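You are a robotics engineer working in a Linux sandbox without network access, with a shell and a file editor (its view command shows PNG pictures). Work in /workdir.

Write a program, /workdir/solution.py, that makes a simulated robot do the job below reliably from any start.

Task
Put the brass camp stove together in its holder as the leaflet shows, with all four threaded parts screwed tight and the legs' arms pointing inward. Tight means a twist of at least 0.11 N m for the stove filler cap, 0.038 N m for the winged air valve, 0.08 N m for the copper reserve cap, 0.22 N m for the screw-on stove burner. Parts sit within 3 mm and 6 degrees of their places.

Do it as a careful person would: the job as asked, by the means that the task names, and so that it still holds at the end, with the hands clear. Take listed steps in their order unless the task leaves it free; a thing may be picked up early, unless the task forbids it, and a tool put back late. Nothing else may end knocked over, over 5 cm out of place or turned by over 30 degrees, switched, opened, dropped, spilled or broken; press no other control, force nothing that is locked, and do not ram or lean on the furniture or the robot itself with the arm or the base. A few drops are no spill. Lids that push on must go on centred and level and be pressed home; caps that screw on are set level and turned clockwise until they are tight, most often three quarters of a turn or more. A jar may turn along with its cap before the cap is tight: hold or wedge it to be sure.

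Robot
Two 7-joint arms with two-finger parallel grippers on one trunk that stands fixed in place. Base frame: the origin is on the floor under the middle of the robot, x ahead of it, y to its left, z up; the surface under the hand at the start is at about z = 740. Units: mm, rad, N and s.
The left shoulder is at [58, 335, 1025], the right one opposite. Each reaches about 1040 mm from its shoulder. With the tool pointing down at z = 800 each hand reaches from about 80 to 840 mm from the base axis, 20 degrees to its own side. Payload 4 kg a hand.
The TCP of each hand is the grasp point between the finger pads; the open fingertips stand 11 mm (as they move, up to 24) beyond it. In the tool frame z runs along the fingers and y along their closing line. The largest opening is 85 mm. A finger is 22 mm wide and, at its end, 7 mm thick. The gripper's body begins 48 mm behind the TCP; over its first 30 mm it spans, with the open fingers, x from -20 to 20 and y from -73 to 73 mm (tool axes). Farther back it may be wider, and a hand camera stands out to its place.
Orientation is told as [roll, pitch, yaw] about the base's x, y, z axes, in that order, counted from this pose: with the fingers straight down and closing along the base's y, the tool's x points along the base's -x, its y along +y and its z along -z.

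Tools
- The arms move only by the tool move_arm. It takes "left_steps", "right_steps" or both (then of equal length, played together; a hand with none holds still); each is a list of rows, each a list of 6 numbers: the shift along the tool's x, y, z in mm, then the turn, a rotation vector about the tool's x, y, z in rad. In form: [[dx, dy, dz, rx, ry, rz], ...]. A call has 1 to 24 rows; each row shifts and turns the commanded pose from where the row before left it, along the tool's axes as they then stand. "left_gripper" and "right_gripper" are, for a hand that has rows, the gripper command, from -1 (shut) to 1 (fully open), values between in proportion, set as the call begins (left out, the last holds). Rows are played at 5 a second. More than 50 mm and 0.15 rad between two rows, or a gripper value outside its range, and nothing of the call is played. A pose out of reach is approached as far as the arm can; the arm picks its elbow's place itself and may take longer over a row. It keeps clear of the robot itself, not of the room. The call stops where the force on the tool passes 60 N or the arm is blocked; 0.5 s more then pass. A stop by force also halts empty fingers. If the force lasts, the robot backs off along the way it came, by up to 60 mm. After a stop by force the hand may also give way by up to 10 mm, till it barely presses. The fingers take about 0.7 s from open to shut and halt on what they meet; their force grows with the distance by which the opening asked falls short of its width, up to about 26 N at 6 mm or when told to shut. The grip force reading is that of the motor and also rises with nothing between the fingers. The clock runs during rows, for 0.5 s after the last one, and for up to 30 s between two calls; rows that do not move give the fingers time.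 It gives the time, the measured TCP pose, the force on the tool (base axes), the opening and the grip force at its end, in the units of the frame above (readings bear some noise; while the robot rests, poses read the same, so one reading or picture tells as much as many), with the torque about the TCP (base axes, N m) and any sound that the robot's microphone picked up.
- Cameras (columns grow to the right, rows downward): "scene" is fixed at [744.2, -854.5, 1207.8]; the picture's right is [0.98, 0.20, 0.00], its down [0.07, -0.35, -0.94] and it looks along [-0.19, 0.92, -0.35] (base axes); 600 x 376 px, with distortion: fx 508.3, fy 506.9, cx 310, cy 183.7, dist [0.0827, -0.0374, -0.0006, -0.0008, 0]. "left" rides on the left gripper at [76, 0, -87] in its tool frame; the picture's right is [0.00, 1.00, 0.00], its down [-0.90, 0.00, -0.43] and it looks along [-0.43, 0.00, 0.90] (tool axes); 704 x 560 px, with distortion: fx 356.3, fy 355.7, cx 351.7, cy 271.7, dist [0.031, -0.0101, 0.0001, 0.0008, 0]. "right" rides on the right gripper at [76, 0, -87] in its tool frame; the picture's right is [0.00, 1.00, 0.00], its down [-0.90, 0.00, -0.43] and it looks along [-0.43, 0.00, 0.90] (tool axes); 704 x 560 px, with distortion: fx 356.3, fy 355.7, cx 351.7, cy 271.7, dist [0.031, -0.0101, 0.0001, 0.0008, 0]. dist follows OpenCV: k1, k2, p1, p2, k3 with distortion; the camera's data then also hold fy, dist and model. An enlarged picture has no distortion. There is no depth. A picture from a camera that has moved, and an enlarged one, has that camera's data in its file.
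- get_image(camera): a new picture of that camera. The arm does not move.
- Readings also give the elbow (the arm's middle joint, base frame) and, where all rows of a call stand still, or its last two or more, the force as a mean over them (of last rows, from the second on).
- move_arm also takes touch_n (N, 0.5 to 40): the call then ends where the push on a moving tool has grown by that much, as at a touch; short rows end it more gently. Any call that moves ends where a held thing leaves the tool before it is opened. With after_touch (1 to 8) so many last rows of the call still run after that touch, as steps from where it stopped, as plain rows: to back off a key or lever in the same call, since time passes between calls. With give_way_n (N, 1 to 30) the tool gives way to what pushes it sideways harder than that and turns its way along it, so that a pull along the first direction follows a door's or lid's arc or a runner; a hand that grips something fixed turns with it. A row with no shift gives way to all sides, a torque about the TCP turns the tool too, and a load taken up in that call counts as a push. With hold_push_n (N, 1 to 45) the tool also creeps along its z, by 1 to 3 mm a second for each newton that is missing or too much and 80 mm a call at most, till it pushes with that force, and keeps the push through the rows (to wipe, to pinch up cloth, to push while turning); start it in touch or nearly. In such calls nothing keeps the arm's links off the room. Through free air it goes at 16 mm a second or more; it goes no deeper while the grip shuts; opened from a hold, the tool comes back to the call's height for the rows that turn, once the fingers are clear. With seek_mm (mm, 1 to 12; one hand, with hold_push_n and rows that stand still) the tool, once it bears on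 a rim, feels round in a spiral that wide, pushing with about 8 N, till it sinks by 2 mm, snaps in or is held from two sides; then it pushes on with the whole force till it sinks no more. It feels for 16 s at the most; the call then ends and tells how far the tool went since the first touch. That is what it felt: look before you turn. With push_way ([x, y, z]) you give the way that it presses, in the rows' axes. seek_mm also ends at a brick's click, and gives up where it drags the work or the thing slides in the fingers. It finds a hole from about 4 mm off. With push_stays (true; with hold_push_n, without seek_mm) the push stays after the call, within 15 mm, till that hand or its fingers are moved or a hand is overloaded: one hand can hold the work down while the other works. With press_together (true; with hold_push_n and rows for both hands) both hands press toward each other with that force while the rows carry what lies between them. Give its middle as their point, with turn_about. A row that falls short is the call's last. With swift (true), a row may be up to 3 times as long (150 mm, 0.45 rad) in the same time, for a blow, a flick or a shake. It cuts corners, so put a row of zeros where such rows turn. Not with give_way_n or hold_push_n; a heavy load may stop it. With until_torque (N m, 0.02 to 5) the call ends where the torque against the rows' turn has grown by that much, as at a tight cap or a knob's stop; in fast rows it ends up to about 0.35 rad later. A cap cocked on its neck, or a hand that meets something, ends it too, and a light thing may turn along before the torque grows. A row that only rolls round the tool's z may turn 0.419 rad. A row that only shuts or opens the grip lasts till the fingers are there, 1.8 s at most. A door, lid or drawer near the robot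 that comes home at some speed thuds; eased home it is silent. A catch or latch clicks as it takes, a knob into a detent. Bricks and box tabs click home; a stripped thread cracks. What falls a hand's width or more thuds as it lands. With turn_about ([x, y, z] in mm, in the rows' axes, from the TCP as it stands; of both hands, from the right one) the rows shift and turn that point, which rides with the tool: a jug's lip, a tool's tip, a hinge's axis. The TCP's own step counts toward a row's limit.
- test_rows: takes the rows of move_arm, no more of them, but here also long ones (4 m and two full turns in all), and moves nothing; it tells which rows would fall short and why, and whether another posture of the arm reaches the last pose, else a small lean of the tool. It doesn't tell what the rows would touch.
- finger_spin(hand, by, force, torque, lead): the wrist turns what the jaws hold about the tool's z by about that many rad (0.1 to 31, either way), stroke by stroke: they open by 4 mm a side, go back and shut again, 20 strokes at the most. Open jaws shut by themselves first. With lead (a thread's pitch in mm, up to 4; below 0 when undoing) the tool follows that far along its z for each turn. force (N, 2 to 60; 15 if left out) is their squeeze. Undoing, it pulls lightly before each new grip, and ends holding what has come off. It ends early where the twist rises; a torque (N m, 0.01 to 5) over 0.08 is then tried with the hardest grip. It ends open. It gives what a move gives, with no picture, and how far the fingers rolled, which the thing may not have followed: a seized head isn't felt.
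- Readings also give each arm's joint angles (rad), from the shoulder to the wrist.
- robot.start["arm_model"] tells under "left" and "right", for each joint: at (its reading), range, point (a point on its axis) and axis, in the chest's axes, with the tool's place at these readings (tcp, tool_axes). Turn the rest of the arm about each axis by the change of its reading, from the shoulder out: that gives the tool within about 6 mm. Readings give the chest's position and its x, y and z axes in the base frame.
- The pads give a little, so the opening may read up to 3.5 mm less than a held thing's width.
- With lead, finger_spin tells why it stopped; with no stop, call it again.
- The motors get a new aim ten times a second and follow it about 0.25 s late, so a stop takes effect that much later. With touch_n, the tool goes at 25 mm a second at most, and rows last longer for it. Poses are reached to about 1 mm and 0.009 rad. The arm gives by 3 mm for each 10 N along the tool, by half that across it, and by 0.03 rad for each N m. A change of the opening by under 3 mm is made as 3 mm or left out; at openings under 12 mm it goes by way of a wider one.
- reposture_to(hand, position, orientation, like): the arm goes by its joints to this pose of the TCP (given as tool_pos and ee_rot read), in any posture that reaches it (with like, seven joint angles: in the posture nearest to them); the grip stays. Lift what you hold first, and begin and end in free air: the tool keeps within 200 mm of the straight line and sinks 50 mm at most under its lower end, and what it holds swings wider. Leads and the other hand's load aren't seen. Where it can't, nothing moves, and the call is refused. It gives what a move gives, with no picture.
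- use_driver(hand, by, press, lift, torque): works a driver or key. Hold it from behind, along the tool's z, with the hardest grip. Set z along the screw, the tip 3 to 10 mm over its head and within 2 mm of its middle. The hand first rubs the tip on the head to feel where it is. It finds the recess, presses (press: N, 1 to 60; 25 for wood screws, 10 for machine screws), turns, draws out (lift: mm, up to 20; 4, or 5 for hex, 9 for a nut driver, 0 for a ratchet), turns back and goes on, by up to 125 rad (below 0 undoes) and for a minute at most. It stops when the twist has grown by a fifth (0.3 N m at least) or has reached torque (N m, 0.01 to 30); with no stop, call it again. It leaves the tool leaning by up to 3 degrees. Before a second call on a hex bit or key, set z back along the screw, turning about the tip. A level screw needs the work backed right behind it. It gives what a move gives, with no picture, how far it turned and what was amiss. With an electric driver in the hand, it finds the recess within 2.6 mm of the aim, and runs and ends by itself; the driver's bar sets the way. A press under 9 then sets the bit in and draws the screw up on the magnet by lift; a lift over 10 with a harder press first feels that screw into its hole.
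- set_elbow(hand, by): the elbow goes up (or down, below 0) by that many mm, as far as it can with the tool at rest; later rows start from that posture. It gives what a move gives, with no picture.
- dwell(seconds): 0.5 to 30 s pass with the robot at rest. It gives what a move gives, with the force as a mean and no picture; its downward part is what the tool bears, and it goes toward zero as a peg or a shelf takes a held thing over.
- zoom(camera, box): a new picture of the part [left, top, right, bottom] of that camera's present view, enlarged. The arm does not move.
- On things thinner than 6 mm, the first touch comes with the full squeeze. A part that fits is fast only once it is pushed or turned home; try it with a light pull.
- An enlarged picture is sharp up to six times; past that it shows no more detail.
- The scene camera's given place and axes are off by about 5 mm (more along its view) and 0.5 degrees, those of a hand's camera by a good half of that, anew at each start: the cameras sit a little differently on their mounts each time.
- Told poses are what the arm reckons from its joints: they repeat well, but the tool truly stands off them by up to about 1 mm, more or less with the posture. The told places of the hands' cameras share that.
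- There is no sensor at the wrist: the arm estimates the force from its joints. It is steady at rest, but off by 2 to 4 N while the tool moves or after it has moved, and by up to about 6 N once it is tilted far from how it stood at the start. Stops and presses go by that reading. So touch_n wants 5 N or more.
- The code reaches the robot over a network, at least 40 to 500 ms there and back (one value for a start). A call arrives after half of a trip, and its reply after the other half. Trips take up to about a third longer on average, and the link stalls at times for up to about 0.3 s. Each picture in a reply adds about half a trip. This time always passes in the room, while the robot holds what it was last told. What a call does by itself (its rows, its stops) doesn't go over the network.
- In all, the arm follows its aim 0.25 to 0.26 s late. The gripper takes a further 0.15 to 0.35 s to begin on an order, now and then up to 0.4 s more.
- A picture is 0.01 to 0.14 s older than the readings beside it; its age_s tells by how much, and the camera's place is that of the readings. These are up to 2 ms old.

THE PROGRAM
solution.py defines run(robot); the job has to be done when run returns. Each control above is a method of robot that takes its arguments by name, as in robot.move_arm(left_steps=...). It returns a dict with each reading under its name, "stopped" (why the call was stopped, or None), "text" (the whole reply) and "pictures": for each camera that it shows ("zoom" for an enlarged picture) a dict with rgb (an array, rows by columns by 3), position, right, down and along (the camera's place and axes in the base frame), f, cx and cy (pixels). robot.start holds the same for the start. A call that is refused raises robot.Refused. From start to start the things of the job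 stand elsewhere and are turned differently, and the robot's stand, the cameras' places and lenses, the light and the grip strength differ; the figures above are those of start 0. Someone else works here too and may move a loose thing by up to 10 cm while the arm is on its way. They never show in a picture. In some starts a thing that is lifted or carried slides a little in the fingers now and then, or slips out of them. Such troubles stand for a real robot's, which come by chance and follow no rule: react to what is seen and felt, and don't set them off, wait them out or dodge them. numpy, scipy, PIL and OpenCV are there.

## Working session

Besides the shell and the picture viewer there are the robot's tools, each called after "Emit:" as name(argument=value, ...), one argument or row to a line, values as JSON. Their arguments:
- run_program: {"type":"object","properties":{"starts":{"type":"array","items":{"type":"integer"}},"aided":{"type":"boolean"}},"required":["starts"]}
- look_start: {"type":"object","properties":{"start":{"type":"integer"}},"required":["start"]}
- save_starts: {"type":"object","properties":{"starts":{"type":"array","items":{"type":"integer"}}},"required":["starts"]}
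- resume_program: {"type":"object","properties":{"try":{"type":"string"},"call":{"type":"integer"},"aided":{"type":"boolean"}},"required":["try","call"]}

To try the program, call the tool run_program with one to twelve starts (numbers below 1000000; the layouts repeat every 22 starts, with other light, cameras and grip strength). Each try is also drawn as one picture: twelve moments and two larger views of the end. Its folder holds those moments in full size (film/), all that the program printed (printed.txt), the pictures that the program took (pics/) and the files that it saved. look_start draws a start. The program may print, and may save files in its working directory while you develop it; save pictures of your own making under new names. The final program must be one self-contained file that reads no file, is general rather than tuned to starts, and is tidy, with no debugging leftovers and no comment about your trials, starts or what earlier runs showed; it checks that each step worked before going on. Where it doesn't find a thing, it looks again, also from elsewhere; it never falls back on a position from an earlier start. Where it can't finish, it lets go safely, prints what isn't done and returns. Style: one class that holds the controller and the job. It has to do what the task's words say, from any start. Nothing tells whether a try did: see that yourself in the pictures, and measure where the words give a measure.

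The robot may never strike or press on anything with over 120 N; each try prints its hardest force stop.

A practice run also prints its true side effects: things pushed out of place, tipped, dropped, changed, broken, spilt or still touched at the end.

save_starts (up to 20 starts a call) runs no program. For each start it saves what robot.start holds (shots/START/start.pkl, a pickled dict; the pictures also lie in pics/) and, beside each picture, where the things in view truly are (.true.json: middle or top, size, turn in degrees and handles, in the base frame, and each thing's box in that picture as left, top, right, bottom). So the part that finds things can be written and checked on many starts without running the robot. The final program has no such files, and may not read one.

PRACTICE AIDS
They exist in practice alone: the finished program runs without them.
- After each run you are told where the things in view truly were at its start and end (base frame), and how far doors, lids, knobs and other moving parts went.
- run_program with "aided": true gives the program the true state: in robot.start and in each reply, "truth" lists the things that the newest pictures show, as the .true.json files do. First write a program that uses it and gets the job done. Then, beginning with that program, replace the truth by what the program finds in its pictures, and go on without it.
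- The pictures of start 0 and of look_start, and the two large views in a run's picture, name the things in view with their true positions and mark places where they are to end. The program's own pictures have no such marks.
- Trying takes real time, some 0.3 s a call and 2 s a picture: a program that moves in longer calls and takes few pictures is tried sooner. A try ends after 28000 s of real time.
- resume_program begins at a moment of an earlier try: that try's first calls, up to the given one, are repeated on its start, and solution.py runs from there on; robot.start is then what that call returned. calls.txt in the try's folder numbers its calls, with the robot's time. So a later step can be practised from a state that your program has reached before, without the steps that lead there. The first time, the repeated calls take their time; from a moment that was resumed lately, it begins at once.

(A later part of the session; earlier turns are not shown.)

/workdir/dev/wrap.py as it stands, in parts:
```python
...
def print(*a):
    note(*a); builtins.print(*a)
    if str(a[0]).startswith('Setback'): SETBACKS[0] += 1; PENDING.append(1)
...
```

View /workdir/runs/059_start245/film.png

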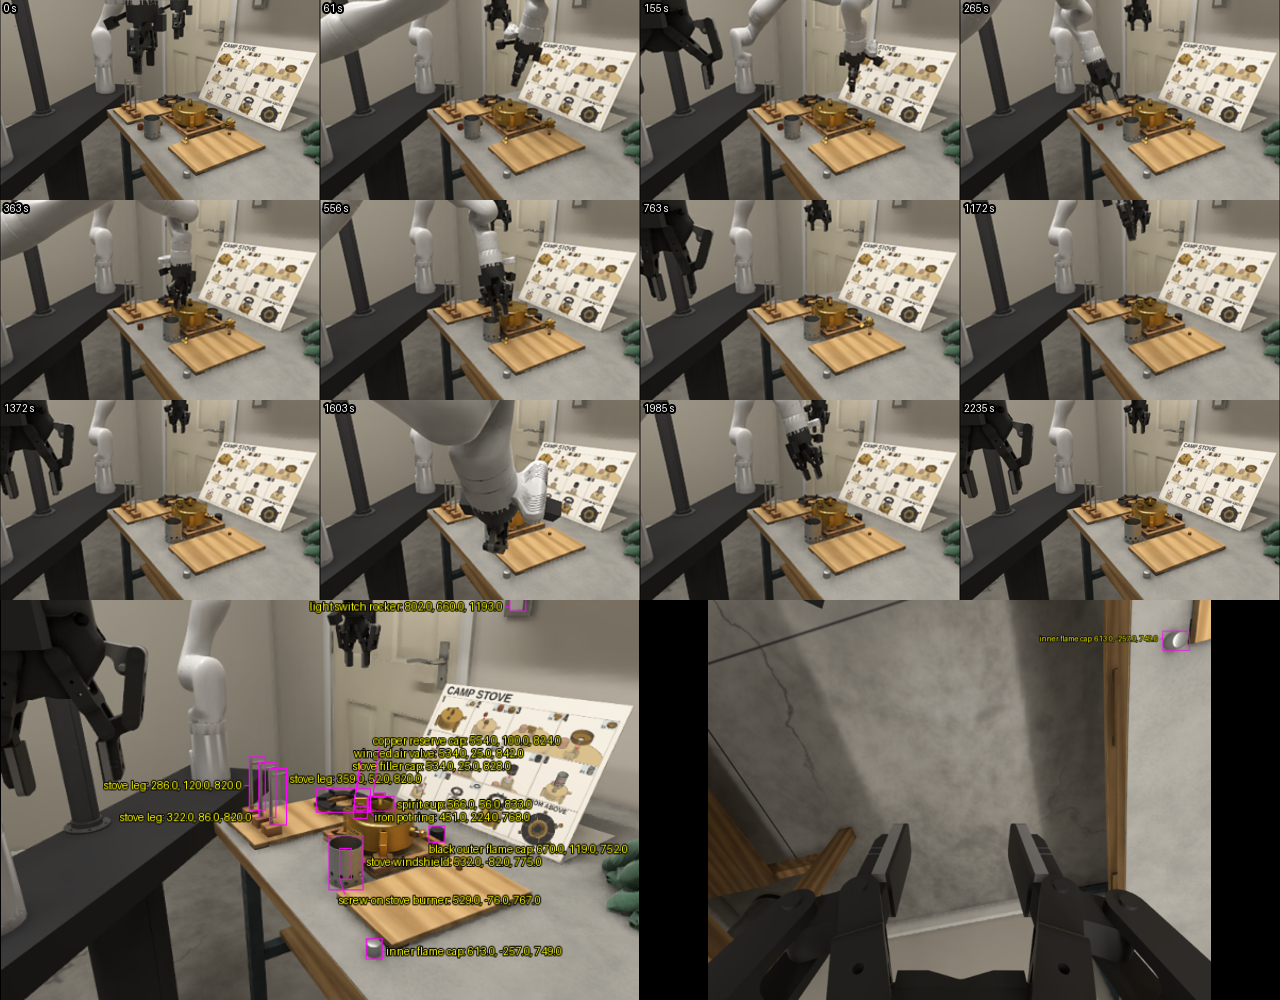

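View /workdir/runs/059_start242/film.png

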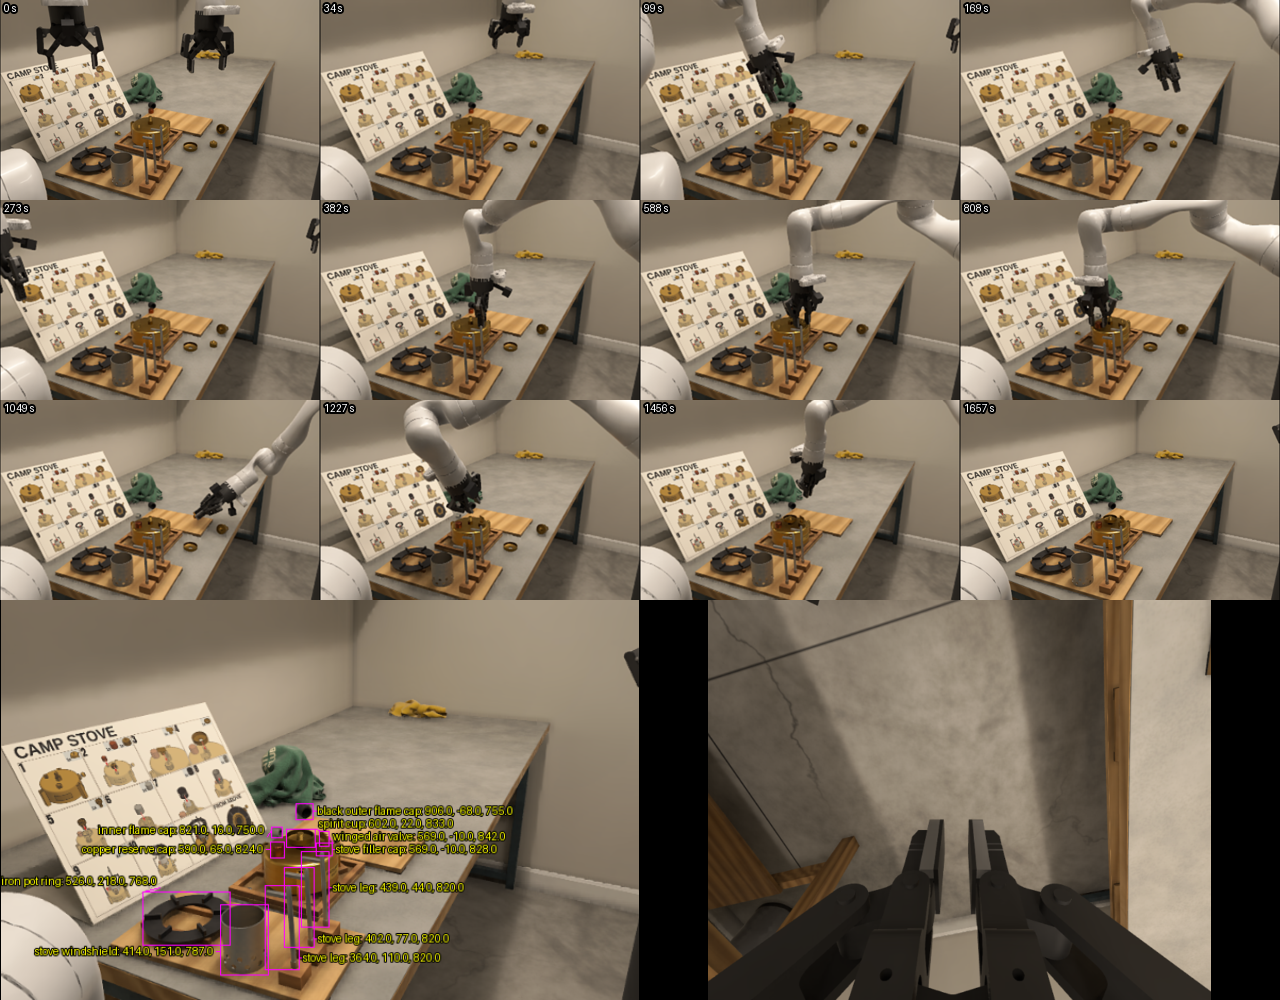

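```bash
cd /workdir; cat src/35_grasp.py
```

```text
# ---------------------------------------------------------------- choosing grasps

BACK = frame((0, 0, -45))


def grips(kind, hold):
    """Tool poses in a part's frame that put the pads on this hold, with their tilts and how poorly they hold.

    Those that point the same way form a family, for which the best of them stands as leader.
    """
    tip, tools, rows, leaders = fingertip(hold.width), [], [], []
    offsets = lattice(spread(12, 1.5 if hold.cover < 5 else 3), [0], np.arange(-8.0, 32) - tip)
    line = np.outer(np.arange(*hold.band, .5) + .25 - np.mean(hold.band), Z)
    fingers = lattice(spread(11, 2.2), np.array([-1, 1]) * (hold.width / 2 + 1.5), np.arange(tip, -44, -2.5))
    room = np.vstack([fingers, lattice(spread(18, 3), spread(30, 5), [-44])])
    for tilt in hold.tilts:
        lean = turned(Y, tilt) @ POINTING_DOWN
        x, _, z = (line @ lean[:3, :3] - offsets[:, None]).T
        inside = np.min([11 - abs(x), tip - z, z - tip + PAD_LENGTH], axis=0)
        cover, firm = (np.clip(inside / margin, 0, 1).sum(0) / 2 for margin in (1.5, 4))
        good = np.flatnonzero(cover >= hold.cover)
        good = good[distance(kind.shape.solids, apply(hold.frames[0] @ lean, room + offsets[good, None])).min(1) > .9]
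        poor = 6 * hold.cover / firm[good] + abs(offsets[good, 0]) / 5 + (offsets[good, 2] + tip + 8) / 12
        for at in hold.frames if len(good) else []:
            tools += [at @ lean @ frame(offset) for offset in offsets[good]]
            rows += [(abs(tilt), hold.cost + cost, len(leaders)) for cost in poor]
            leaders.append(tools[poor.argmin() - len(good)])
    tilts, costs, family = np.transpose(rows)
    return Record(tools=np.array(tools), tilts=tilts, costs=costs, family=family.astype(int), leaders=np.array(leaders))


def open_balls(width, gap):
    """The room that the fingers need to close on this width, from a gap at each side."""
    balls = hand_balls(width + 2 * gap)
    balls[:, 2] += fingertip(width) - fingertip(width + 2 * gap)
    balls[balls[:, 3] >= 10, 3] += 3
    return balls


def approach_slack(hand, tools, rise):
    """How well the arm reaches each tool pose, from behind and from above."""
    return np.min([posture(hand, poses).slack for poses in (tools, tools @ BACK, shifted(tools, Z * rise))], axis=0)


def arm_costs(arm, site, tools, solids):
    """For each grip on each pose of a site: the cost of the hand's lean and of the arm's reach and room."""
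    up = site.poses[:, 2] @ tools
    lean = np.degrees(np.arccos(np.clip(-up[..., 2], -1, 1)))
    table = np.where((lean < site.lean) & (abs(up[..., 1]) < .6), (lean / 28) ** 3 + 30 * abs(up[..., 1]), np.inf)
    row, column = np.nonzero(np.isfinite(table))
    poses, balls = site.poses[column] @ tools[row], hand_balls(30)
    slack = approach_slack(arm.hand, poses, site.rise)
    room = clearance(arm.hand, poses, balls[balls[:, 3] > 20], solids, 20)
    costs = .4 / (np.maximum(slack, 0) + .05) + (20 - room) / 4 + effort(arm.hand, poses, arm.start) / 3
    for failed in arm.failures:
        costs += 30 * np.exp(-(stride(poses, failed) / 60) ** 2)
    table[row, column] += np.where((slack > -.08) & (room > -8), costs, np.inf)
    return table + site.costs


def best_poses(hand, site, tools, table, budget, width, gap, solids):
    """For each grip: the cost and index of the site's best pose within the budget at which the fingers have room."""
    up = site.poses[:, 2] @ tools
    lowest = up[..., 3] + up[..., 2] * fingertip(width) - 11 * abs(up[..., 0]) - width / 2 * abs(up[..., 1])
    table = np.where(lowest > ground(solids, site.poses[:, :3, 3])[:, 2] + .7, table, np.inf)
    row, column = np.nonzero(table < np.minimum(budget - 2.8, np.sort(table)[:, :96][:, -1] + .01)[:, None])
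    poses = site.poses[column] @ tools[row]
    index, balls = np.flatnonzero(approach_slack(hand, poses, site.rise) > .02), open_balls(width, gap)
    stages = (poses, .7), (poses @ BACK, 5), (shifted(poses, Z * site.rise), 2), (shifted(poses, Z * 4), 1.2)
    for moved, least in stages:
        room = clearance(hand, moved[index], balls, solids, 5)
        index, room = index[room >= least], room[room >= least]
    exact = np.full(table.shape, np.inf)
    exact[row[index], column[index]] = table[row[index], column[index]] + 14 / room
    return exact.min(1), exact.argmin(1)


def choose_grasp(arm, kind, pose, goal, solids, limit):
    """The best way for an arm to take a part to one of the goal's poses, if one costs less than the limit."""
    best = None
    if len(kind.rolls) > 6:
        pose = pose @ turned(Z, heading(-pose[2]))
    pick = Record(poses=np.array([pose @ turned(Z, roll) for roll in kind.rolls]), costs=arm.extra, rise=30, lean=65)
    for hold in goal.holds:
        each = hold.grips = hold.grips or grips(kind, hold)
        take, leave = (arm_costs(arm, site, each.leaders, solids) for site in (pick, goal))
        for gap, penalty in ((6, 0), (3, 4)):
            costs = each.costs + penalty + goal.per_tilt * each.tilts
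            least = leave.min(1)[each.family] + 2.8
            bound = costs + take.min(1)[each.family] + 2.8 + least
            order = np.argsort(bound)
            for rows in np.split(order, np.cumsum(np.minimum(2 * np.arange(1, len(order)), 64))):
                if not len(rows) or bound[rows[0]] >= limit:
                    break
                tools, family = each.tools[rows], each.family[rows]
                first, picks = best_poses(arm.hand, pick, tools, take[family], limit - costs[rows] - least[rows],
                                          hold.width, gap, solids)
                if first.min() == np.inf:
                    continue
                second, places = best_poses(arm.hand, goal, tools, leave[family], limit - costs[rows] - first,
                                            hold.width, gap, solids)
                total = costs[rows] + first + second
                if total.min() < limit:
                    limit, at = total.min(), total.argmin()
                    best = Record(cost=limit, hand=arm.hand, width=hold.width, gap=gap, goal=goal,
                                  tool=pick.poses[picks[at]] @ tools[at], place=goal.poses[places[at]],
                                  end=goal.poses[places[at]] @ tools[at])
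    return best


def plan_move(arms, kind, pose, goals, solids):
    """The best move of a part to one of the goals, each of which is listed with the most that it may cost."""
    best = None
    for (goal, most), arm in itertools.product(goals, arms):
        best = choose_grasp(arm, kind, pose, goal, solids, min(most, best.cost) if best else most) or best
    return best


def seat_goal(kind, seat):
    """The poses in which a part may be let go on its seat."""
    lifts = [kind.thread.run] if kind.thread else np.unique(np.linspace(0, kind.drop, 4))
    rolls = ANY_ROLL if kind.thread else kind.rolls
    return Record(poses=np.array([seat @ frame((0, 0, lift)) @ turned(Z, roll) for lift in lifts for roll in rolls]),
                  costs=np.repeat(lifts, len(rolls)) / 2, rise=kind.mouth - kind.seats[0][2, 3] + 22 - lifts[0],
                  holds=kind.holds, lean=35 if kind.topples else 95, per_tilt=1.5, final=True)


def rack_goal(hole):
    """The poses in which a leg may be stood back in its square hole in the rack, to be taken from above."""
    return Record(poses=np.array([hole @ turned(Z, roll) for roll in range(0, 360, 90)]), costs=0, rise=30,
                  holds=LEG.holds + LEG.spare, lean=95, per_tilt=0.0, final=False)


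def stands_in(part, hole):
    return part.kind is LEG and gap_between(part.pose, hole) < 12 and part.pose[2, 2] > .99


def squared(part, body):
    """The pose of a part; a leg in the rack or a socket is taken to stand square, as it binds there if twisted."""
    for hole in (part.hole, body @ part.seat):
        if stands_in(part, hole):
            return part.pose @ turned(Z, 45 - (heading(part.pose[:3, 0]) - heading(hole[:3, 0]) + 45) % 90)
    return part.pose


def resting(kind, tilt, roll):
    """The pose of a part that is so tilted toward x and rolled, with its lowest point on the plane z = 0."""
    turn = turned(Y, tilt) @ turned(Z, roll) @ frame(-kind.shape.middle)
    return shifted(turn, -Z * apply(turn, kind.shape.points)[:, 2].min())


def onward_costs(arms, kind, bases, lean, solids):
    """How hard it is to come at each base again, with the hand leaning so far toward the base's x."""
    tools = np.array([frame(Z * 20) @ turned(Y, lean) @ attitude(yaw) for yaw in (0, 180)])
    site = Record(poses=bases, costs=-(lean / 28) ** 3, rise=30, lean=90)
    balls, costs = hand_balls(kind.holds[0].width + 12), np.full(len(bases), 50.0)
    links = np.vstack([balls[balls[:, 3] == 10] - (0, 0, back, 0) for back in (0, 25, 50)])
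    for arm in arms:
        room = clearance(arm.hand, bases @ tools[0], links, solids, 18)
        costs = np.minimum(costs, arm_costs(arm, site, tools, solids).min(0) + (18 - room) ** 2 / 8)
    return costs


def has_footing(kind, poses, solids):
    """Tells for each pose whether all of the part lies over one flat top, with nothing in its way."""
    points = kind.shape.points[::len(kind.shape.points) // 40]
    points = points @ poses[:, :3, :3].transpose(0, 2, 1) + poses[:, None, :3, 3]
    under = ground(solids, points.reshape(-1, 3)).reshape(points.shape)
    return (np.ptp(under[..., 2], axis=1) == 0) & (distance(solids, under + Z * 10).min(1) > 7)


def aside_goal(arms, kind, spots, solids, earlier):
    """The poses in which a part may be let go on the way; each costs what is then left to do.

    That is upright, or so little tilted and lifted that it still ends upright, or else as it can lie.
    Poses like the earlier ones of the part lead nowhere, and each detour costs more than the last.
    """
    detour = 12 + 6 * len(earlier)
    ways = [(kind.topples * share, drop, 0, detour * (1 + 2.5 * share ** 2 + drop / 12))
            for share in (0, .25, .5, .75) for drop in (0, 4) if kind.topples]
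    ways += [(tilt, 0, min(tilt, 180 - tilt / 2) / 2, 3 * detour + (34 if tilt < 120 else 94))
             for tilt in {tilt for tilt, _ in kind.rests if tilt > 45 or kind is RING}]
    bases = np.array([frame(spot) @ turned(Z, way) for spot in spots for way in range(0, 360, 20)])
    onward = {lean: onward_costs(arms, kind, bases, lean, solids) for lean in {way[2] for way in ways}}
    roll, poses, costs = max(roll for _, roll in kind.rests), [], []
    for tilt, drop, lean, cost in ways:
        for side in (roll, roll + 180) if tilt else [roll]:
            poses += list(bases @ frame(Z * drop) @ resting(kind, tilt, side))
            costs += list(cost + onward[lean] + np.arange(len(bases)) // 18 / 2)
    poses = np.array(poses)
    costs = np.where(has_footing(kind, poses, solids), costs, np.inf)
    for pose in earlier:
        costs += 80 * np.exp(-(gap_between(poses, pose) / 60) ** 2 - 2 * ((poses - pose)[:, :3, 2] ** 2).sum(1))
    return Record(poses=poses, costs=costs, rise=25, holds=kind.holds + kind.spare, lean=75, per_tilt=0.0, final=False)


def free_spots(kind, body, marks, solids, count=6):
    """Flat places among the marks on the table that have room round them and are well in reach."""
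    spots = ground(solids, body[:3, 3] + lattice(spread(360, 12), spread(360, 12)))
    spots = spots[(beyond(marks, spots) < -12) & (distance(solids, spots + Z * 10) > 8)]
    rim, size = circle(15), min(kind.size, 46)
    edge = ground(solids, (spots[:, None] + (size + 3) * rim).reshape(-1, 3))[:, 2].reshape(len(spots), -1)
    spots = spots[(edge == spots[:, 2:]).all(1)]
    room = np.array([(distance(solids, spots[:, None] + (size + out) * rim + Z * (10 + out / 3)) > 7).mean(1)
                     for out in (-size / 2, 4, 16, 30, 50, 80, 120)])
    above = np.array([frame(spot + Z * 70) for spot in spots]).reshape(-1, 4, 4) @ attitude(180)
    reach = np.max([np.minimum(posture(hand, above).slack, .6) for hand in SIDES], axis=0)
    scores = 2 * room.sum(0) + 6 * reach - np.linalg.norm(spots - body[:3, 3], axis=1) / 200
    return spots[peaks(scores * (room[:2].min(0) == 1) * (reach > .1), spots, 55, count)]


def choose_shove(hand, kind, pose, marks, solids):
    """The two tool poses between which the shut fingers push a part that lies low farthest into the open, or None."""
    if heights(kind, pose, solids).min() > 15:
        return None
    points, own, shoves = apply(pose, kind.shape.points), placed(kind.shape.solids, pose), []
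    foot = np.r_[points.mean(0)[:2], points[:, 2].min()]
    around = np.vstack([circle(15) * (kind.size + out) + Z * (10 + out / 3) for out in (4, 16, 30)])
    stances = np.array([frame(Z * (2.5 + lean / 5)) @ turned(Z, side) @ attitude(0, lean) @ turned(Z, roll)
                        for lean in (0, 25) for side in range(0, 360, 90) for roll in range(0, 360, 90)])
    for way in circle(24):
        steps = np.outer(np.arange(0, 37, 9), way)
        if distance(solids, points[::8] + Z * 3 + steps[:, None]).min() < 0 or beyond(marks, foot + steps[-1]) > 30:
            continue
        behind = frame(foot + way * (((points - foot) @ way).min() - 17)) @ turned(Z, heading(way))
        tools = np.array([shifted(behind, step) @ stances @ frame(-Z * fingertip(0)) for step in steps])
        stages = [(each, solids) for each in (*tools, *(tools @ BACK))] + [(tools[0], own), (tools[0] @ BACK, own)]
        room = np.min([clearance(hand, each, hand_balls(0), others, 2) for each, others in stages], axis=0)
        good = (room > 1.5) & (np.minimum(*(approach_slack(hand, each, 0) for each in tools[[0, -1]])) > .05)
        if good.any():
            shoves.append(((distance(solids, foot + steps[-1] + around) > 7).mean(), tools[[0, -1], good.argmax()]))
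    return max(shoves, key=lambda each: each[0])[1] if shoves else None


def twisting_centre(hand, kind, pose, run, solids):
    """The lowest place of the upright tool on a screwed part at which it can turn all round down the run."""
    hold = kind.holds[0]
    for depth in np.arange(hold.band[0], hold.band[1] - hold.cover):
        centre = pose[:3, 3] + Z * (depth + fingertip(hold.width))
        tools = np.array([attitude(yaw, 0, centre - Z * run) for yaw in ANY_ROLL])
        if clearance(hand, tools, open_balls(hold.width, 5), solids).min() > 2:
            return centre
    raise RuntimeError(f"no room to turn the {kind.name}")


def grounded(kind, pose, solids):
    """The pose of a part, set exactly on the top that it seems to rest on."""
    above = heights(kind, pose, solids)
    above = above[above > -4].min(initial=9)
    return shifted(pose, -Z * above * (abs(above) < 2.5))
```

```bash
cd /workdir; python3 - <<'E'
import re,glob
# compact call sequence around the end of handling
def seq(run,a,b):
    L=[l.split() for l in open(f'runs/{run}/calls.txt')][a:b]
    print(run,' '.join(f"{l[0]}{l[-1][0]}:{float(l[1]):.0f}" for l in L))
L=[l.split() for l in open('runs/059_start242/calls.txt')]
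for i in range(1,len(L)):
    if L[i][-1]=='dwell' and float(L[i][1])-float(L[i-1][1])>1.9 and L[i+1][-1]!='zoom': print('long dwell',L[i])
seq('059_start242',600,680)
E
grep -h -B3 -A12 "slipped" runs/0[3-5]*/log.txt | grep -E "slipped|found|WEAK|plan|picked|RECOVER|held" | cut -c1-150 | head -150
```

```text
long dwell ['720', '1324.7', 's', 'dwell']
059_start242 601m:1137 602m:1139 603m:1142 604m:1143 605m:1144 606m:1146 607m:1148 608m:1149 609m:1153 610m:1154 611m:1155 612m:1157 613m:1159 614m:1161 615m:1162 616m:1165 617m:1166 618m:1168 619m:1169 620m:1170 621m:1173 622m:1174 623m:1178 624m:1179 625m:1180 626m:1182 627m:1184 628m:1185 629m:1187 630m:1190 631m:1191 632m:1193 633m:1194 634m:1195 635m:1196 636m:1196 637m:1198 638m:1198 639m:1199 640m:1200 641m:1201 642m:1202 643m:1203 644m:1204 645m:1205 646m:1206 647m:1207 648m:1208 649m:1209 650m:1210 651m:1211 652m:1212 653m:1213 654m:1214 655m:1215 656m:1216 657m:1217 658m:1218 659m:1220 660m:1222 661d:1223 662z:1223 663m:1226 664d:1227 665z:1227 666z:1227 667m:1230 668d:1231 669z:1231 670m:1234 671d:1235 672z:1235 673m:1238 674m:1240 675d:1241 676z:1241 677m:1243 678m:1246 679m:1246 680m:1247
 912  1738  plan l seat 0 cost 13 w 28 gap 6 lean 0/0 tip [-0.  49.3 -4. ] 11s
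 923  1764  picked 28.1
Setback with the pot ring: it slipped in the fingers.
 924  1766  RECOVER 0.0 35.6
 941  1792  found l [507.7 248.5 762.4] tilt 0.3 moved 0 [2, 0.71, 0.77, 0.88]
 941  1792  plan l seat 0 cost 19 w 28 gap 6 lean 0/0 tip [-0.  49.3 -1. ] 0s
 952  1809  picked 27.6
 956  1814  held [-0.6  0.3  0.5] [ 0.4 -0.3  0.6] 0.72 663
 826  1584  picked 6.4
Setback with the leg: it slipped in the fingers.
 830  1597  RECOVER 0.0 32.0
 850  1657  WEAK l [573.6 215.9 754.1] tilt 89.3 moved 138 [3, 0.17, 0.18, 0.96]
 859  1682  WEAK l [239.   23.3 849.3] tilt 131.5 moved 115 [3, 0.16, 0.17, 0.97]
 868  1705  WEAK l [294.6 168.4 827.6] tilt 112.3 moved 109 [3, 0.15, 0.16, 0.96]
 878  1739  WEAK l [618.2 326.6 743.3] tilt 88.1 moved 109 [3, 0.29, 0.31, 0.97]
 925  1860  WEAK r [394.9 194.7 762.9] tilt 92.5 moved 13 [3, 0.2, 0.21, 0.89]
 935  1889  WEAK l [454.8 373.8 741.6] tilt 90.5 moved 3 [3, 0.2, 0.22, 0.96]
 945  1917  WEAK l [229.4 149.  741.4] tilt 90.3 moved 15 [3, 0.19, 0.22, 0.9]
 955  1947  WEAK l [584.  -69.3 748.2] tilt 88.3 moved 7 [3, 0.3, 0.4, 0.81]
 826  1584  picked 6.4
Setback with the leg: it slipped in the fingers.
 830  1598  RECOVER 0.0 32.1
 848  1658  found l [434.7 126.6 756.5] tilt 76.5 moved 1 [2, 0.63, 0.67, 0.96]
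 848  1658  plan r seat 0 cost 169 w 6 gap 6 lean 3/80 tip [  4.9  -0.  116.1] 1s
 860  1680  picked 6.4
 865  1690  held [-0.5  0.1 -0.3] [ 0.1 -0.3 -0. ] 0.46 238
 896  1740  picked 6.4
Setback with the leg: it slipped in the fingers.
 900  1748  RECOVER 0.0 31.7
 920  1812  WEAK r [353.6 -73.8 749.1] tilt 89.4 moved 20 [3, 0.22, 0.23, 0.97]
 929  1838  WEAK r [250.   29.9 746. ] tilt 90.2 moved 143 [3, 0.27, 0.28, 0.96]
 938  1864  WEAK r [428.6  76.6 756.9] tilt 86.9 moved 1 [3, 0.32, 0.34, 0.96]
 947  1890  WEAK r [246.7 167.2 741.7] tilt 91.2 moved 144 [3, 0.26, 0.31, 0.96]
 995  2015  WEAK l [535.  388.7 748.8] tilt 89.6 moved 124 [3, 0.26, 0.28, 0.8]
1005  2046  WEAK l [231.8 150.5 744.5] tilt 90.1 moved 19 [3, 0.18, 0.19, 0.97]
1014  2072  WEAK l [164.8  84.3 742.2] tilt 91.7 moved 119 [3, 0.13, 0.18, 0.94]
1023  2098  WEAK l [183.5  86.8 759.7] tilt 91.0 moved 132 [3, 0.16, 0.17, 0.97]
1105  2302  picked 6.4
Setback with the leg: it slipped in the fingers.
1109  2310  RECOVER 0.0 32.1
1126  2363  found l [453.   75.7 755.8] tilt 83.6 moved 0 [2, 0.57, 0.6, 0.96]
1126  2363  no plan
1126  2363  RECOVER 12.0 0.0
1132  2371  found l [453.1  75.8 756.5] tilt 83.7 moved 1 [2, 0.56, 0.59, 0.96]
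 826  1584  picked 6.4
Setback with the leg: it slipped in the fingers.
 830  1594  RECOVER 0.0 32.0
 847  1648  found l [441.7 128.6 756.1] tilt 76.2 moved 1 [2, 0.58, 0.62, 0.95]
 847  1648  plan l [318.7 138.2 752. ] 0 cost 34 w 6 gap 6 lean 11/65 tip [  6.3  -0.  114. ] 21s
 858  1686  picked 6.4
 861  1692  held [ 0.7 -0.1 -3.5] [-0.   2.2  0. ] 0.68 122
 931  1850  picked 6.4
Setback with the leg: it slipped in the fingers.
 935  1857  RECOVER 0.0 31.9
 952  1910  found l [375.4 101.8 776.6] tilt 85.8 moved 3 [2, 0.64, 0.68, 0.94]
 952  1910  plan l [355.2 104.1 752. ] 0 cost 30 w 6 gap 6 lean 46/40 tip [  8.4  -0.  107. ] 3s
 963  1931  picked 6.4
 967  1942  held [ 0.3 -0.2 -3.7] [ 0.   0.4 -0. ] 0.69 131
1031  2058  picked 6.4
Setback with the leg: it slipped in the fingers.
1035  2065  RECOVER 0.0 32.3
1052  2118  found r [425.1  26.4 755.5] tilt 89.8 moved 1 [2, 0.48, 0.51, 0.96]
1052  2118  plan r [391.8  69.9 752. ] 0 cost 59 w 6 gap 6 lean 1/90 tip [ -0.  -2. 100.] 21s
1065  2166  picked 6.4
1068  2172  held [-0.   0.1 -0.2] [ 0.2 -0.1 -0.1] 0.64 173
 525   951  picked 48.4
Setback with the spirit cup: it slipped in the fingers.
 529   960  RECOVER 0.0 19.2
 540   976  WEAK r [593.7  12.5 829.7] tilt 88.7 moved 11 [3, 0.3, 0.33, 0.81]
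 558  1011  WEAK r [682.7 -38.1 783.8] tilt 111.4 moved 11 [3, 0.07, 0.29, 0.05, 'unsure']
 568  1037  WEAK l [613.3 192.9 777.8] tilt 113.5 moved 13 [3, 0.05, 0.25, 0.0, 'unsure']
 577  1056  WEAK l [669.  -30.3 755.1] tilt 103.3 moved 22 [3, 0.02, 0.31, 0.0, 'unsure']
 587  1083  WEAK l [528.1 113.  788.7] tilt 123.9 moved 28 [3, 0.04, 0.2, 0.0, 'unsure']
 634  1166  WEAK l [479.9 355.  752.9] tilt 92.4 moved 15 [3, 0.02, 0.22, 0.0, 'unsure']
Stopped: the spirit cup was not found.
 634  1166  RECOVER 24.7 0.0
 225   392  picked 22.8
Setback with the reserve cap: it slipped in the fingers.
 229   399  RECOVER 0.0 24.5
 240   414  WEAK r [558.2  95.1 818.2] tilt 77.2 misfit [ 7.3  3.  77.2  0. ] [3, 0.04, 0.19, 0.0]
 258   442  WEAK r [592.2 -24.1 756.8] tilt 48.7 moved 12 [3, 0.08, 0.33, 0.05]
 267   460  WEAK r [356.2  53.1 761.4] tilt 89.2 moved 10 [3, 0.07, 0.36, 0.01]
 277   479  WEAK l [501.2 195.1 760.7] tilt 87.2 moved 19 [3, 0.06, 0.33, 0.0, 'unsure']
 286   498  WEAK l [ 553.4 -109.3  765.8] tilt 83.5 moved 33 [3, 0.02, 0.09, 0.0]
 333   580  WEAK r [493.8  77.1 756.8] tilt 83.4 moved 32 [3, 0.08, 0.39, 0.02]
 342   601  WEAK r [577.9 159.5 757.5] tilt 95.5 moved 28 [3, 0.04, 0.24, 0.0]
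 351   618  WEAK r [248.7 175.2 757.4] tilt 74.5 moved 9 [3, 0.02, 0.12, 0.0]
 181   384  picked 25.2
Setback with the filler cap: it slipped in the fingers.
 185   391  RECOVER 0.0 27.5
 203   422  found r [ 667.5 -110.4  752.2] tilt 1.0 moved 1 [2, 0.57, 0.62, 0.93]
 203   422  plan r seat 0 cost 18 w 25 gap 6 lean 1/0 tip [ 0. -0.  1.] 0s
 207   428  RECOVER 36.7 0.0
 217   450  WEAK r [ 665.1 -110.6  768.9] tilt 57.5 moved 17 [3, 0.04, 0.17, 0.02]
 233   481  found r [ 703.5 -180.   750.8] tilt 0.2 moved 2 [2, 0.67, 0.73, 0.93]
 654  1278  picked 48.4
Setback with the spirit cup: it slipped in the fingers.
 658  1286  RECOVER 0.0 25.7
 669  1306  WEAK r [586.4  32.2 827.3] tilt 86.6 moved 18 [3, 0.19, 0.22, 0.92, 'unsure']
 684  1333  found r [ 427.8 -114.8  752.8] tilt 177.2 moved 2 [2, 0.65, 0.76, 0.91]
 684  1333  plan r [ 487.1 -100.3  764. ] 90 cost 148 w 48 gap 6 lean 49/40 tip [ 8.1 -0.   2.3] 8s
 695  1359  picked 47.9
 698  1366  held [-0.3  0.   0.6] [0.1 0.8 0.5] 0.82 132
 953  1890  picked 29.1
Setback with the outer flame cap: it slipped in the fingers.
 957  1898  RECOVER 0.0 26.5
 968  1914  WEAK l [606.7  25.6 860.6] tilt 25.6 misfit [ 1.9 -9.2 25.6  0. ] [3, 0.1, 0.51, 0.0]
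 983  1940  found l [788.   56.4 755.3] tilt 89.0 moved 4 [2, 0.68, 0.74, 0.93]
 983  1940  plan l [ 514.6 -122.2  742.9] 11 cost 73 w 30 gap 6 lean 32/49 tip [1.1 0.  7.2] 10s
Setback with the outer flame cap: it slipped in the fingers.
 994  1969  RECOVER 0.0 28.5
1011  1995  found l [739.8  68.1 765. ] tilt 179.7 moved 1 [2, 0.84, 0.91, 0.93]
1011  1995  plan l [ 505.8 -118.2  754.8] 90 cost 140 w 30 gap 6 lean 50/40 tip [ 3.1  0.  13.8] 7s
1022  2020  picked 29.7
1026  2028  held [ 0.3 -0.  -0.7] [-0.   0.4 -0.1] 0.94 198
 204   427  picked 25.2
Setback with the filler cap: it slipped in the fingers.
 208   435  RECOVER 0.0 20.3
 219   450  WEAK r [563.  -88.8 803. ] tilt 41.5 misfit [  3.1 -14.   41.5   0. ] [3, 0.29, 0.38, 0.77]
 237   484  WEAK r [488.5  21.9 784.4] tilt 111.5 moved 32 [3, 0.03, 0.16, 0.01]
 246   501  WEAK r [673.5 -23.2 761. ] tilt 167.7 moved 16 [3, 0.02, 0.2, 0.0]
 255   518  WEAK r [522.1  45.7 787.6] tilt 101.6 moved 33 [3, 0.02, 0.12, 0.0]
 264   535  WEAK r [ 821.5 -120.1  755.7] tilt 79.6 moved 18 [3, 0.02, 0.13, 0.0]
 311   628  WEAK r [ 585.  -313.5  757.5] tilt 96.2 moved 5 [3, 0.37, 0.42, 0.8]
 321   653  WEAK r [677.5 -64.4 785.1] tilt 127.2 moved 2 [3, 0.09, 0.16, 0.33]
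 330   671  WEAK r [517.2  27.1 771.9] tilt 131.9 moved 16 [3, 0.04, 0.19, 0.01]
 744  1561  held [0. 0. 0.] [0. 0. 0.] 0.18 270
Setback with the filler cap: it slipped in the fingers.
 750  1574  RECOVER 0.0 20.0
 761  1593  WEAK l [566.1 -87.5 804.8] tilt 33.8 misfit [  2.2 -12.2  33.8   0. ] [3, 0.29, 0.34, 0.8]
 779  1626  WEAK l [ 480.8 -187.1  763. ] tilt 120.6 moved 6 [3, 0.25, 0.27, 0.84]
 826  1712  WEAK r [ 479.2 -183.4  766.7] tilt 148.7 moved 9 [3, 0.33, 0.35, 0.79]
 826  1712  plan l [ 656.2 -239.4  759. ] 34 cost 125 w 25 gap 6 lean 49/66 tip [-3.9  0.   7.7] 8s
 834  1748  RECOVER 36.8 0.1
Setback with the filler cap: it slipped in the fingers.
 178   349  RECOVER 0.0 33.5
 189   364  WEAK r [562.1 -89.  808.4] tilt 49.0 misfit [ 2.5 -8.6 49.   0. ] [3, 0.26, 0.29, 0.75]
 208   398  WEAK l [671.5  73.6 749.7] tilt 46.4 moved 12 [3, 0.21, 0.23, 0.85]
 217   417  WEAK l [455.4  80.3 781.6] tilt 56.4 moved 14 [3, 0.03, 0.17, 0.01]
 226   433  WEAK l [484.5  44.1 777.1] tilt 120.4 moved 16 [3, 0.03, 0.15, 0.01]
 235   449  WEAK l [724.5 -64.3 763.2] tilt 99.7 moved 26 [3, 0.05, 0.25, 0.0]
 283   539  WEAK r [ 634.5 -179.4  765.7] tilt 89.2 moved 20 [3, 0.05, 0.23, 0.01]
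 292   557  WEAK r [ 567.6 -269.4  761. ] tilt 59.1 moved 13 [3, 0.04, 0.19, 0.01]
 142   296  picked 25.7
Setback with the filler cap: it slipped in the fingers.
 146   303  RECOVER 0.0 32.7
 158   325  WEAK r [526.5  28.6 815.3] tilt 93.8 misfit [ 4.8 -1.7 93.8  0. ] [3, 0.22, 0.24, 0.84]
 174   355  found r [460.6  37.6 755. ] tilt 97.1 moved 12 [2, 0.67, 0.74, 0.69]
 174   355  plan l [ 609.4 -193.9  760.8] 22 cost 152 w 28 gap 6 lean 17/59 tip [-4.   2.3 11.9] 17s
 186   395  picked 28.4
```

```bash
cd /workdir; python3 - <<'E'
def seq(run,a,b):
    L=[l.split() for l in open(f'runs/{run}/calls.txt')][a:b]
    print(run,' '.join(f"{l[0]}{l[-1][0]}:{float(l[1]):.1f}" for l in L))
seq('059_start242',680,730)
seq('059_start245',60,175)
E
sed -n 395,506p src/40_vision.py; sed -n 1,94p src/30_arm.py | grep -n "def \|^[A-Z]"; grep -n "def " src/10_geometry.py; grep -n "def beyond" -A10 src/*.py
```

```text
059_start242 681m:1248.4 682m:1250.4 683m:1251.9 684m:1255.2 685d:1256.5 686z:1256.7 687z:1257.0 688m:1260.2 689m:1261.1 690m:1262.1 691m:1263.0 692m:1266.3 693m:1267.7 694m:1269.0 695m:1270.3 696d:1271.5 697z:1271.8 698m:1274.8 699d:1276.0 700z:1276.3 701z:1276.7 702m:1280.5 703d:1281.8 704z:1282.0 705m:1284.7 706d:1286.0 707z:1286.2 708m:1304.1 709m:1308.8 710d:1310.0 711z:1310.3 712m:1311.8 713m:1314.1 714m:1315.0 715m:1316.0 716m:1316.9 717m:1318.8 718m:1320.4 719m:1322.4 720d:1324.7 721m:1326.0 722m:1327.5 723m:1328.8 724d:1330.0 725z:1330.3 726m:1333.9 727d:1335.2 728z:1335.4 729m:1337.5 730d:1338.8
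059_start245 61z:131.8 62m:134.2 63d:135.2 64z:135.2 65m:143.5 66d:144.5 67z:144.6 68m:146.6 69d:147.6 70z:147.7 71m:155.1 72d:156.1 73z:156.1 74m:158.9 75d:160.0 76z:160.0 77m:183.4 78d:184.5 79z:184.5 80m:187.5 81d:188.8 82z:188.8 83m:194.9 84d:196.0 85z:196.0 86m:198.0 87d:199.1 88z:199.1 89m:220.1 90m:221.3 91m:223.5 92d:224.5 93z:224.6 94m:227.2 95d:228.3 96z:228.3 97m:233.9 98d:234.9 99z:235.0 100m:237.0 101d:238.0 102z:238.1 103m:241.2 104d:242.2 105z:242.3 106m:244.8 107d:245.9 108z:245.9 109m:250.0 110d:251.0 111z:251.1 112m:253.9 113d:255.0 114z:255.0 115m:256.0 116d:257.1 117z:257.1 118m:260.0 119d:261.0 120z:261.1 121m:264.5 122m:268.0 123d:269.0 124z:269.1 125m:270.1 126m:272.2 127m:273.0 128m:273.7 129m:274.5 130m:276.4 131m:277.1 132m:278.5 133m:279.8 134m:282.5 135d:283.6 136z:283.6 137z:283.8 138m:286.4 139m:287.1 140m:287.9 141m:288.6 142m:290.7 143m:292.0 144m:293.2 145m:294.2 146d:295.3 147z:295.3 148m:297.5 149d:298.6 150z:298.6 151z:298.8 152m:301.7 153d:302.7 154z:302.8 155m:303.8 156m:305.9 157m:306.7 158m:307.4 159m:308.2 160m:309.3 161m:310.1 162m:313.5 163m:314.7 164m:315.9 165m:320.4 166m:321.2 167m:322.3 168m:326.2 169m:327.6 170m:328.9 171m:333.6 172m:334.4 173m:335.5 174m:340.2 175m:341.6
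        lattice(spread(4, 2), [0], spread(2, 2)) @ axes.T, views, 2, others, 1)]
    slid = [fit(kind.shape, each.pose, views, (3, .3, 3, .5, 5, 1), (1.5, 1, .6, .3, .25), others, axes)
            for each in found]
    best, margin = max(slid, key=lambda each: each.surplus), .025 if len(views) > 1 else .1
    return best if best.share > .33 and best.surplus > fine.surplus + margin * fine.count else fine


def squeezed(planned, actual):
    """A part's pose in the hand once the pads have centred it as planned; along the pads it stays as it was."""
    off = np.linalg.inv(planned) @ actual
    planned = planned @ turned(Z, heading(off[:3, 0] + np.cross(off[:3, 1], Z)))
    off = actual @ np.linalg.inv(planned)
    return frame(off[:3, 3] * [1, 0, 1]) @ turned(Y, np.degrees(turn_between(np.eye(4), off)[1])) @ planned


def ground(solids, places):
    """The places, set down on the highest wide top under each."""
    places = np.c_[places[:, :2], np.full(len(places), TABLE)]
    for s in solids:
        if s.radius > 100 and s.pose[2, 2] > .99 and s.z[1] - s.z[0] < 20:
            top = s.pose[2, 3] + s.z[1]
            places[(distance([s], places * [1, 1, 0] + Z * (top - .5)) < 0) & (places[:, 2] < top), 2] = top
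    return places


def heights(kind, pose, solids):
    """How high the points of a part lie over the tops under them."""
    points = apply(pose, kind.shape.points)
    return (points - ground(solids, points))[:, 2]


def standing_out(image, mask):
    """How far each cell's colour is from the usual one near it; cells at the mask's rim are not judged."""
    filled = np.where(mask[..., None], image, np.median(image[mask], axis=0))
    usual = cv2.medianBlur(np.clip(filled * 80 + 128.5, 0, 255).astype(np.uint8), 39) / 80 - 1.6
    return np.where(cv2.erode(mask.astype(np.uint8), np.ones((5, 5))), np.linalg.norm(image - usual, axis=2), np.inf)


def chart(views, middle, reach, solids):
    """A map of the flat tops round a place: what each picture shows there and how much that stands out in all."""
    axis = spread(reach, CELL)
    places = ground(solids, middle + lattice(axis, axis)).reshape(len(axis), -1, 3)
    odd, layers = np.full(places.shape[:2], np.inf), []
    for view in views:
        seen = shows(view, places.reshape(-1, 3) + Z, solids).reshape(odd.shape)
        if seen.any():
            image = np.zeros(places.shape, np.float32)
            image[seen] = colours(view, places[seen], CELL * .7)
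            layers.append((seen, image[seen]))
            for top in set(places[seen, 2]):
                odd = np.minimum(odd, standing_out(image, seen & (places[..., 2] == top)))
    return Record(places=places, layers=layers, odd=np.where(odd < 9, np.clip(odd / .25, 0, 1), .4))


def coloured(area, colour):
    """How well each cell of a chart shows a material."""
    total, count = np.zeros(area.odd.shape), np.full(area.odd.shape, .3)
    for seen, logs in area.layers:
        total[seen] += likeness(colour, logs)
        count += seen
    return total / count


def heaps(area):
    """Solids round the heaps of green cloth in a charted area."""
    cloth = cv2.morphologyEx((coloured(area, "green") > .55).astype(np.uint8), cv2.MORPH_OPEN, np.ones((5, 5)))
    count, labels = cv2.connectedComponents(cloth)
    patches = [area.places[labels == label, :2] for label in range(1, count)]
    return [prism(cells[spatial.ConvexHull(cells).vertices], TABLE, TABLE + 130)
            for cells in patches if len(cells) > 200]


def beyond(corners, points):
    """How far each point lies outside the corners' convex outline, seen from above."""
    walls = spatial.ConvexHull(corners[:, :2]).equations
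    return (points[..., :2] @ walls[:, :2].T + walls[:, 2]).max(-1)


def footprint(kind, turn):
    """A filter for a chart that answers to a part's outline with nothing round it."""
    axis = spread(kind.size + 16, CELL)
    away = beyond(apply(turn, kind.shape.points), lattice(axis, axis)).reshape(len(axis), -1)
    inside, halo = away < 1, (away > 6) & (away < 14)
    return inside / inside.sum() - .6 * halo / halo.sum()


def plugged(solids):
    return [Record(**{**vars(s), "bore": 0}) for s in solids]


def resting_turns(kind):
    """All the poses in which a part can rest on the plane z = 0 with its middle over the origin."""
    turns = lying(kind, kind.rests, np.clip(400 / kind.size, 6, 24))
    return [shifted(turn, -Z * apply(turn, kind.shape.points)[:, 2].min()) for turn in turns]


def lures(kind, area, marks, others):
    """The places in a charted area that look most like a part, each with how much it does."""
    free = np.minimum(*(distance(plugged(others), area.places + Z * height) for height in (7, 16))) > 3
    near_kit = np.interp(beyond(marks, area.places), (60, 140), (1, .4))
    signs = coloured(area, kind.colour) * (.15 + area.odd) * free * near_kit
    lure = np.max([cv2.filter2D(signs, -1, footprint(kind, turn)) for turn in resting_turns(kind)], axis=0).ravel()
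    places = area.places.reshape(-1, 3)
    best = peaks(lure, places, min(kind.size + 8, 32), 45 if kind is INNER else 20 if kind.colour == "steel" else 6)
    return [(places[at], lure[at]) for at in best if lure[at] > .25 * lure.max()]


def hunt(kind, spots, views, others):
    """The likeliest poses of a part that rests near one of these places, one for each place."""
    turns, found = resting_turns(kind), []
    shifts = lattice(*[spread(min(6 + kind.size / 3, 21), 3)] * 2, (0, 4, 9))
    for place, lure in spots:
5:SIDES = {"left": 1, "right": -1}
6:CAMERAS = (*SIDES, "scene")
7:UPPER_ARM, FOREARM, WRIST_TO_TCP = 420.8, 314.3, 309.5
8:POINTING_DOWN = frame(axes=np.diag([-1.0, 1, -1]))
9:CAMERA = frame((76, 0, -87), np.array([[0, -.9026, -.4305], [1, 0, 0], [0, -.4305, .9026]]))
10:FULL_OPENING = 85.3
11:ELBOW_SWING = .3
12:PAD_LENGTH = 37.5
15:def shoulder(hand):
19:def attitude(yaw, pitch=0.0, at=(0, 0, 0)):
23:def fingertip(opening):
28:def zyz(axes):
33:def posture(hand, poses, swing=ELBOW_SWING):
57:def sweep(hand, start, goal, by_joints):
70:def hand_solids(opening):
82:def hand_balls(opening):
86:    def grid(xs, ys, zs, radius):
5:def unit(v):
10:def frame(at=(0, 0, 0), axes=None):
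18:def turned(axis, degrees):
22:def shifted(pose, by):
26:def apply(pose, points):
30:def lattice(xs, ys, zs=(0,)):
34:def spread(reach, step):
38:def circle(count):
44:def angle(a, b):
48:def heading(v):
52:def plumb(pose, pivot=0):
57:def turn_between(a, b):
62:def gap_between(a, b):
66:def turn_size(a, b):
71:def between(a, b, count):
81:def tube(radius, z0, z1, bore=0.0, at=(0, 0), soft=(0, 0), pose=np.eye(4)):
86:def prism(corners, z0, z1, soft=0.0, pose=np.eye(4)):
97:def box(x, y, z, soft=0.0, pose=np.eye(4)):
102:def hexagon(flats, z0, z1, first=0.0):
107:def placed(solids, pose):
111:def distance(solids, points):
126:def ray_span(s, p, d, radius):
139:def hidden(solids, points, eye):
158:def solid_edges(s, spacing, most):
168:        def along(a, b):
180:def shape(solids, spacing=2.0, plain=(), most=99):
197:def outline(thing, pose, eye):
src/40_vision.py:467:def beyond(corners, points):
src/40_vision.py-468-    """How far each point lies outside the corners' convex outline, seen from above."""
src/40_vision.py-469-    walls = spatial.ConvexHull(corners[:, :2]).equations
src/40_vision.py-470-    return (points[..., :2] @ walls[:, :2].T + walls[:, 2]).max(-1)
src/40_vision.py-471-
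src/40_vision.py-472-
src/40_vision.py-473-def footprint(kind, turn):
src/40_vision.py-474-    """A filter for a chart that answers to a part's outline with nothing round it."""
src/40_vision.py-475-    axis = spread(kind.size + 16, CELL)
src/40_vision.py-476-    away = beyond(apply(turn, kind.shape.points), lattice(axis, axis)).reshape(len(axis), -1)
src/40_vision.py-477-    inside, halo = away < 1, (away > 6) & (away < 14)
```

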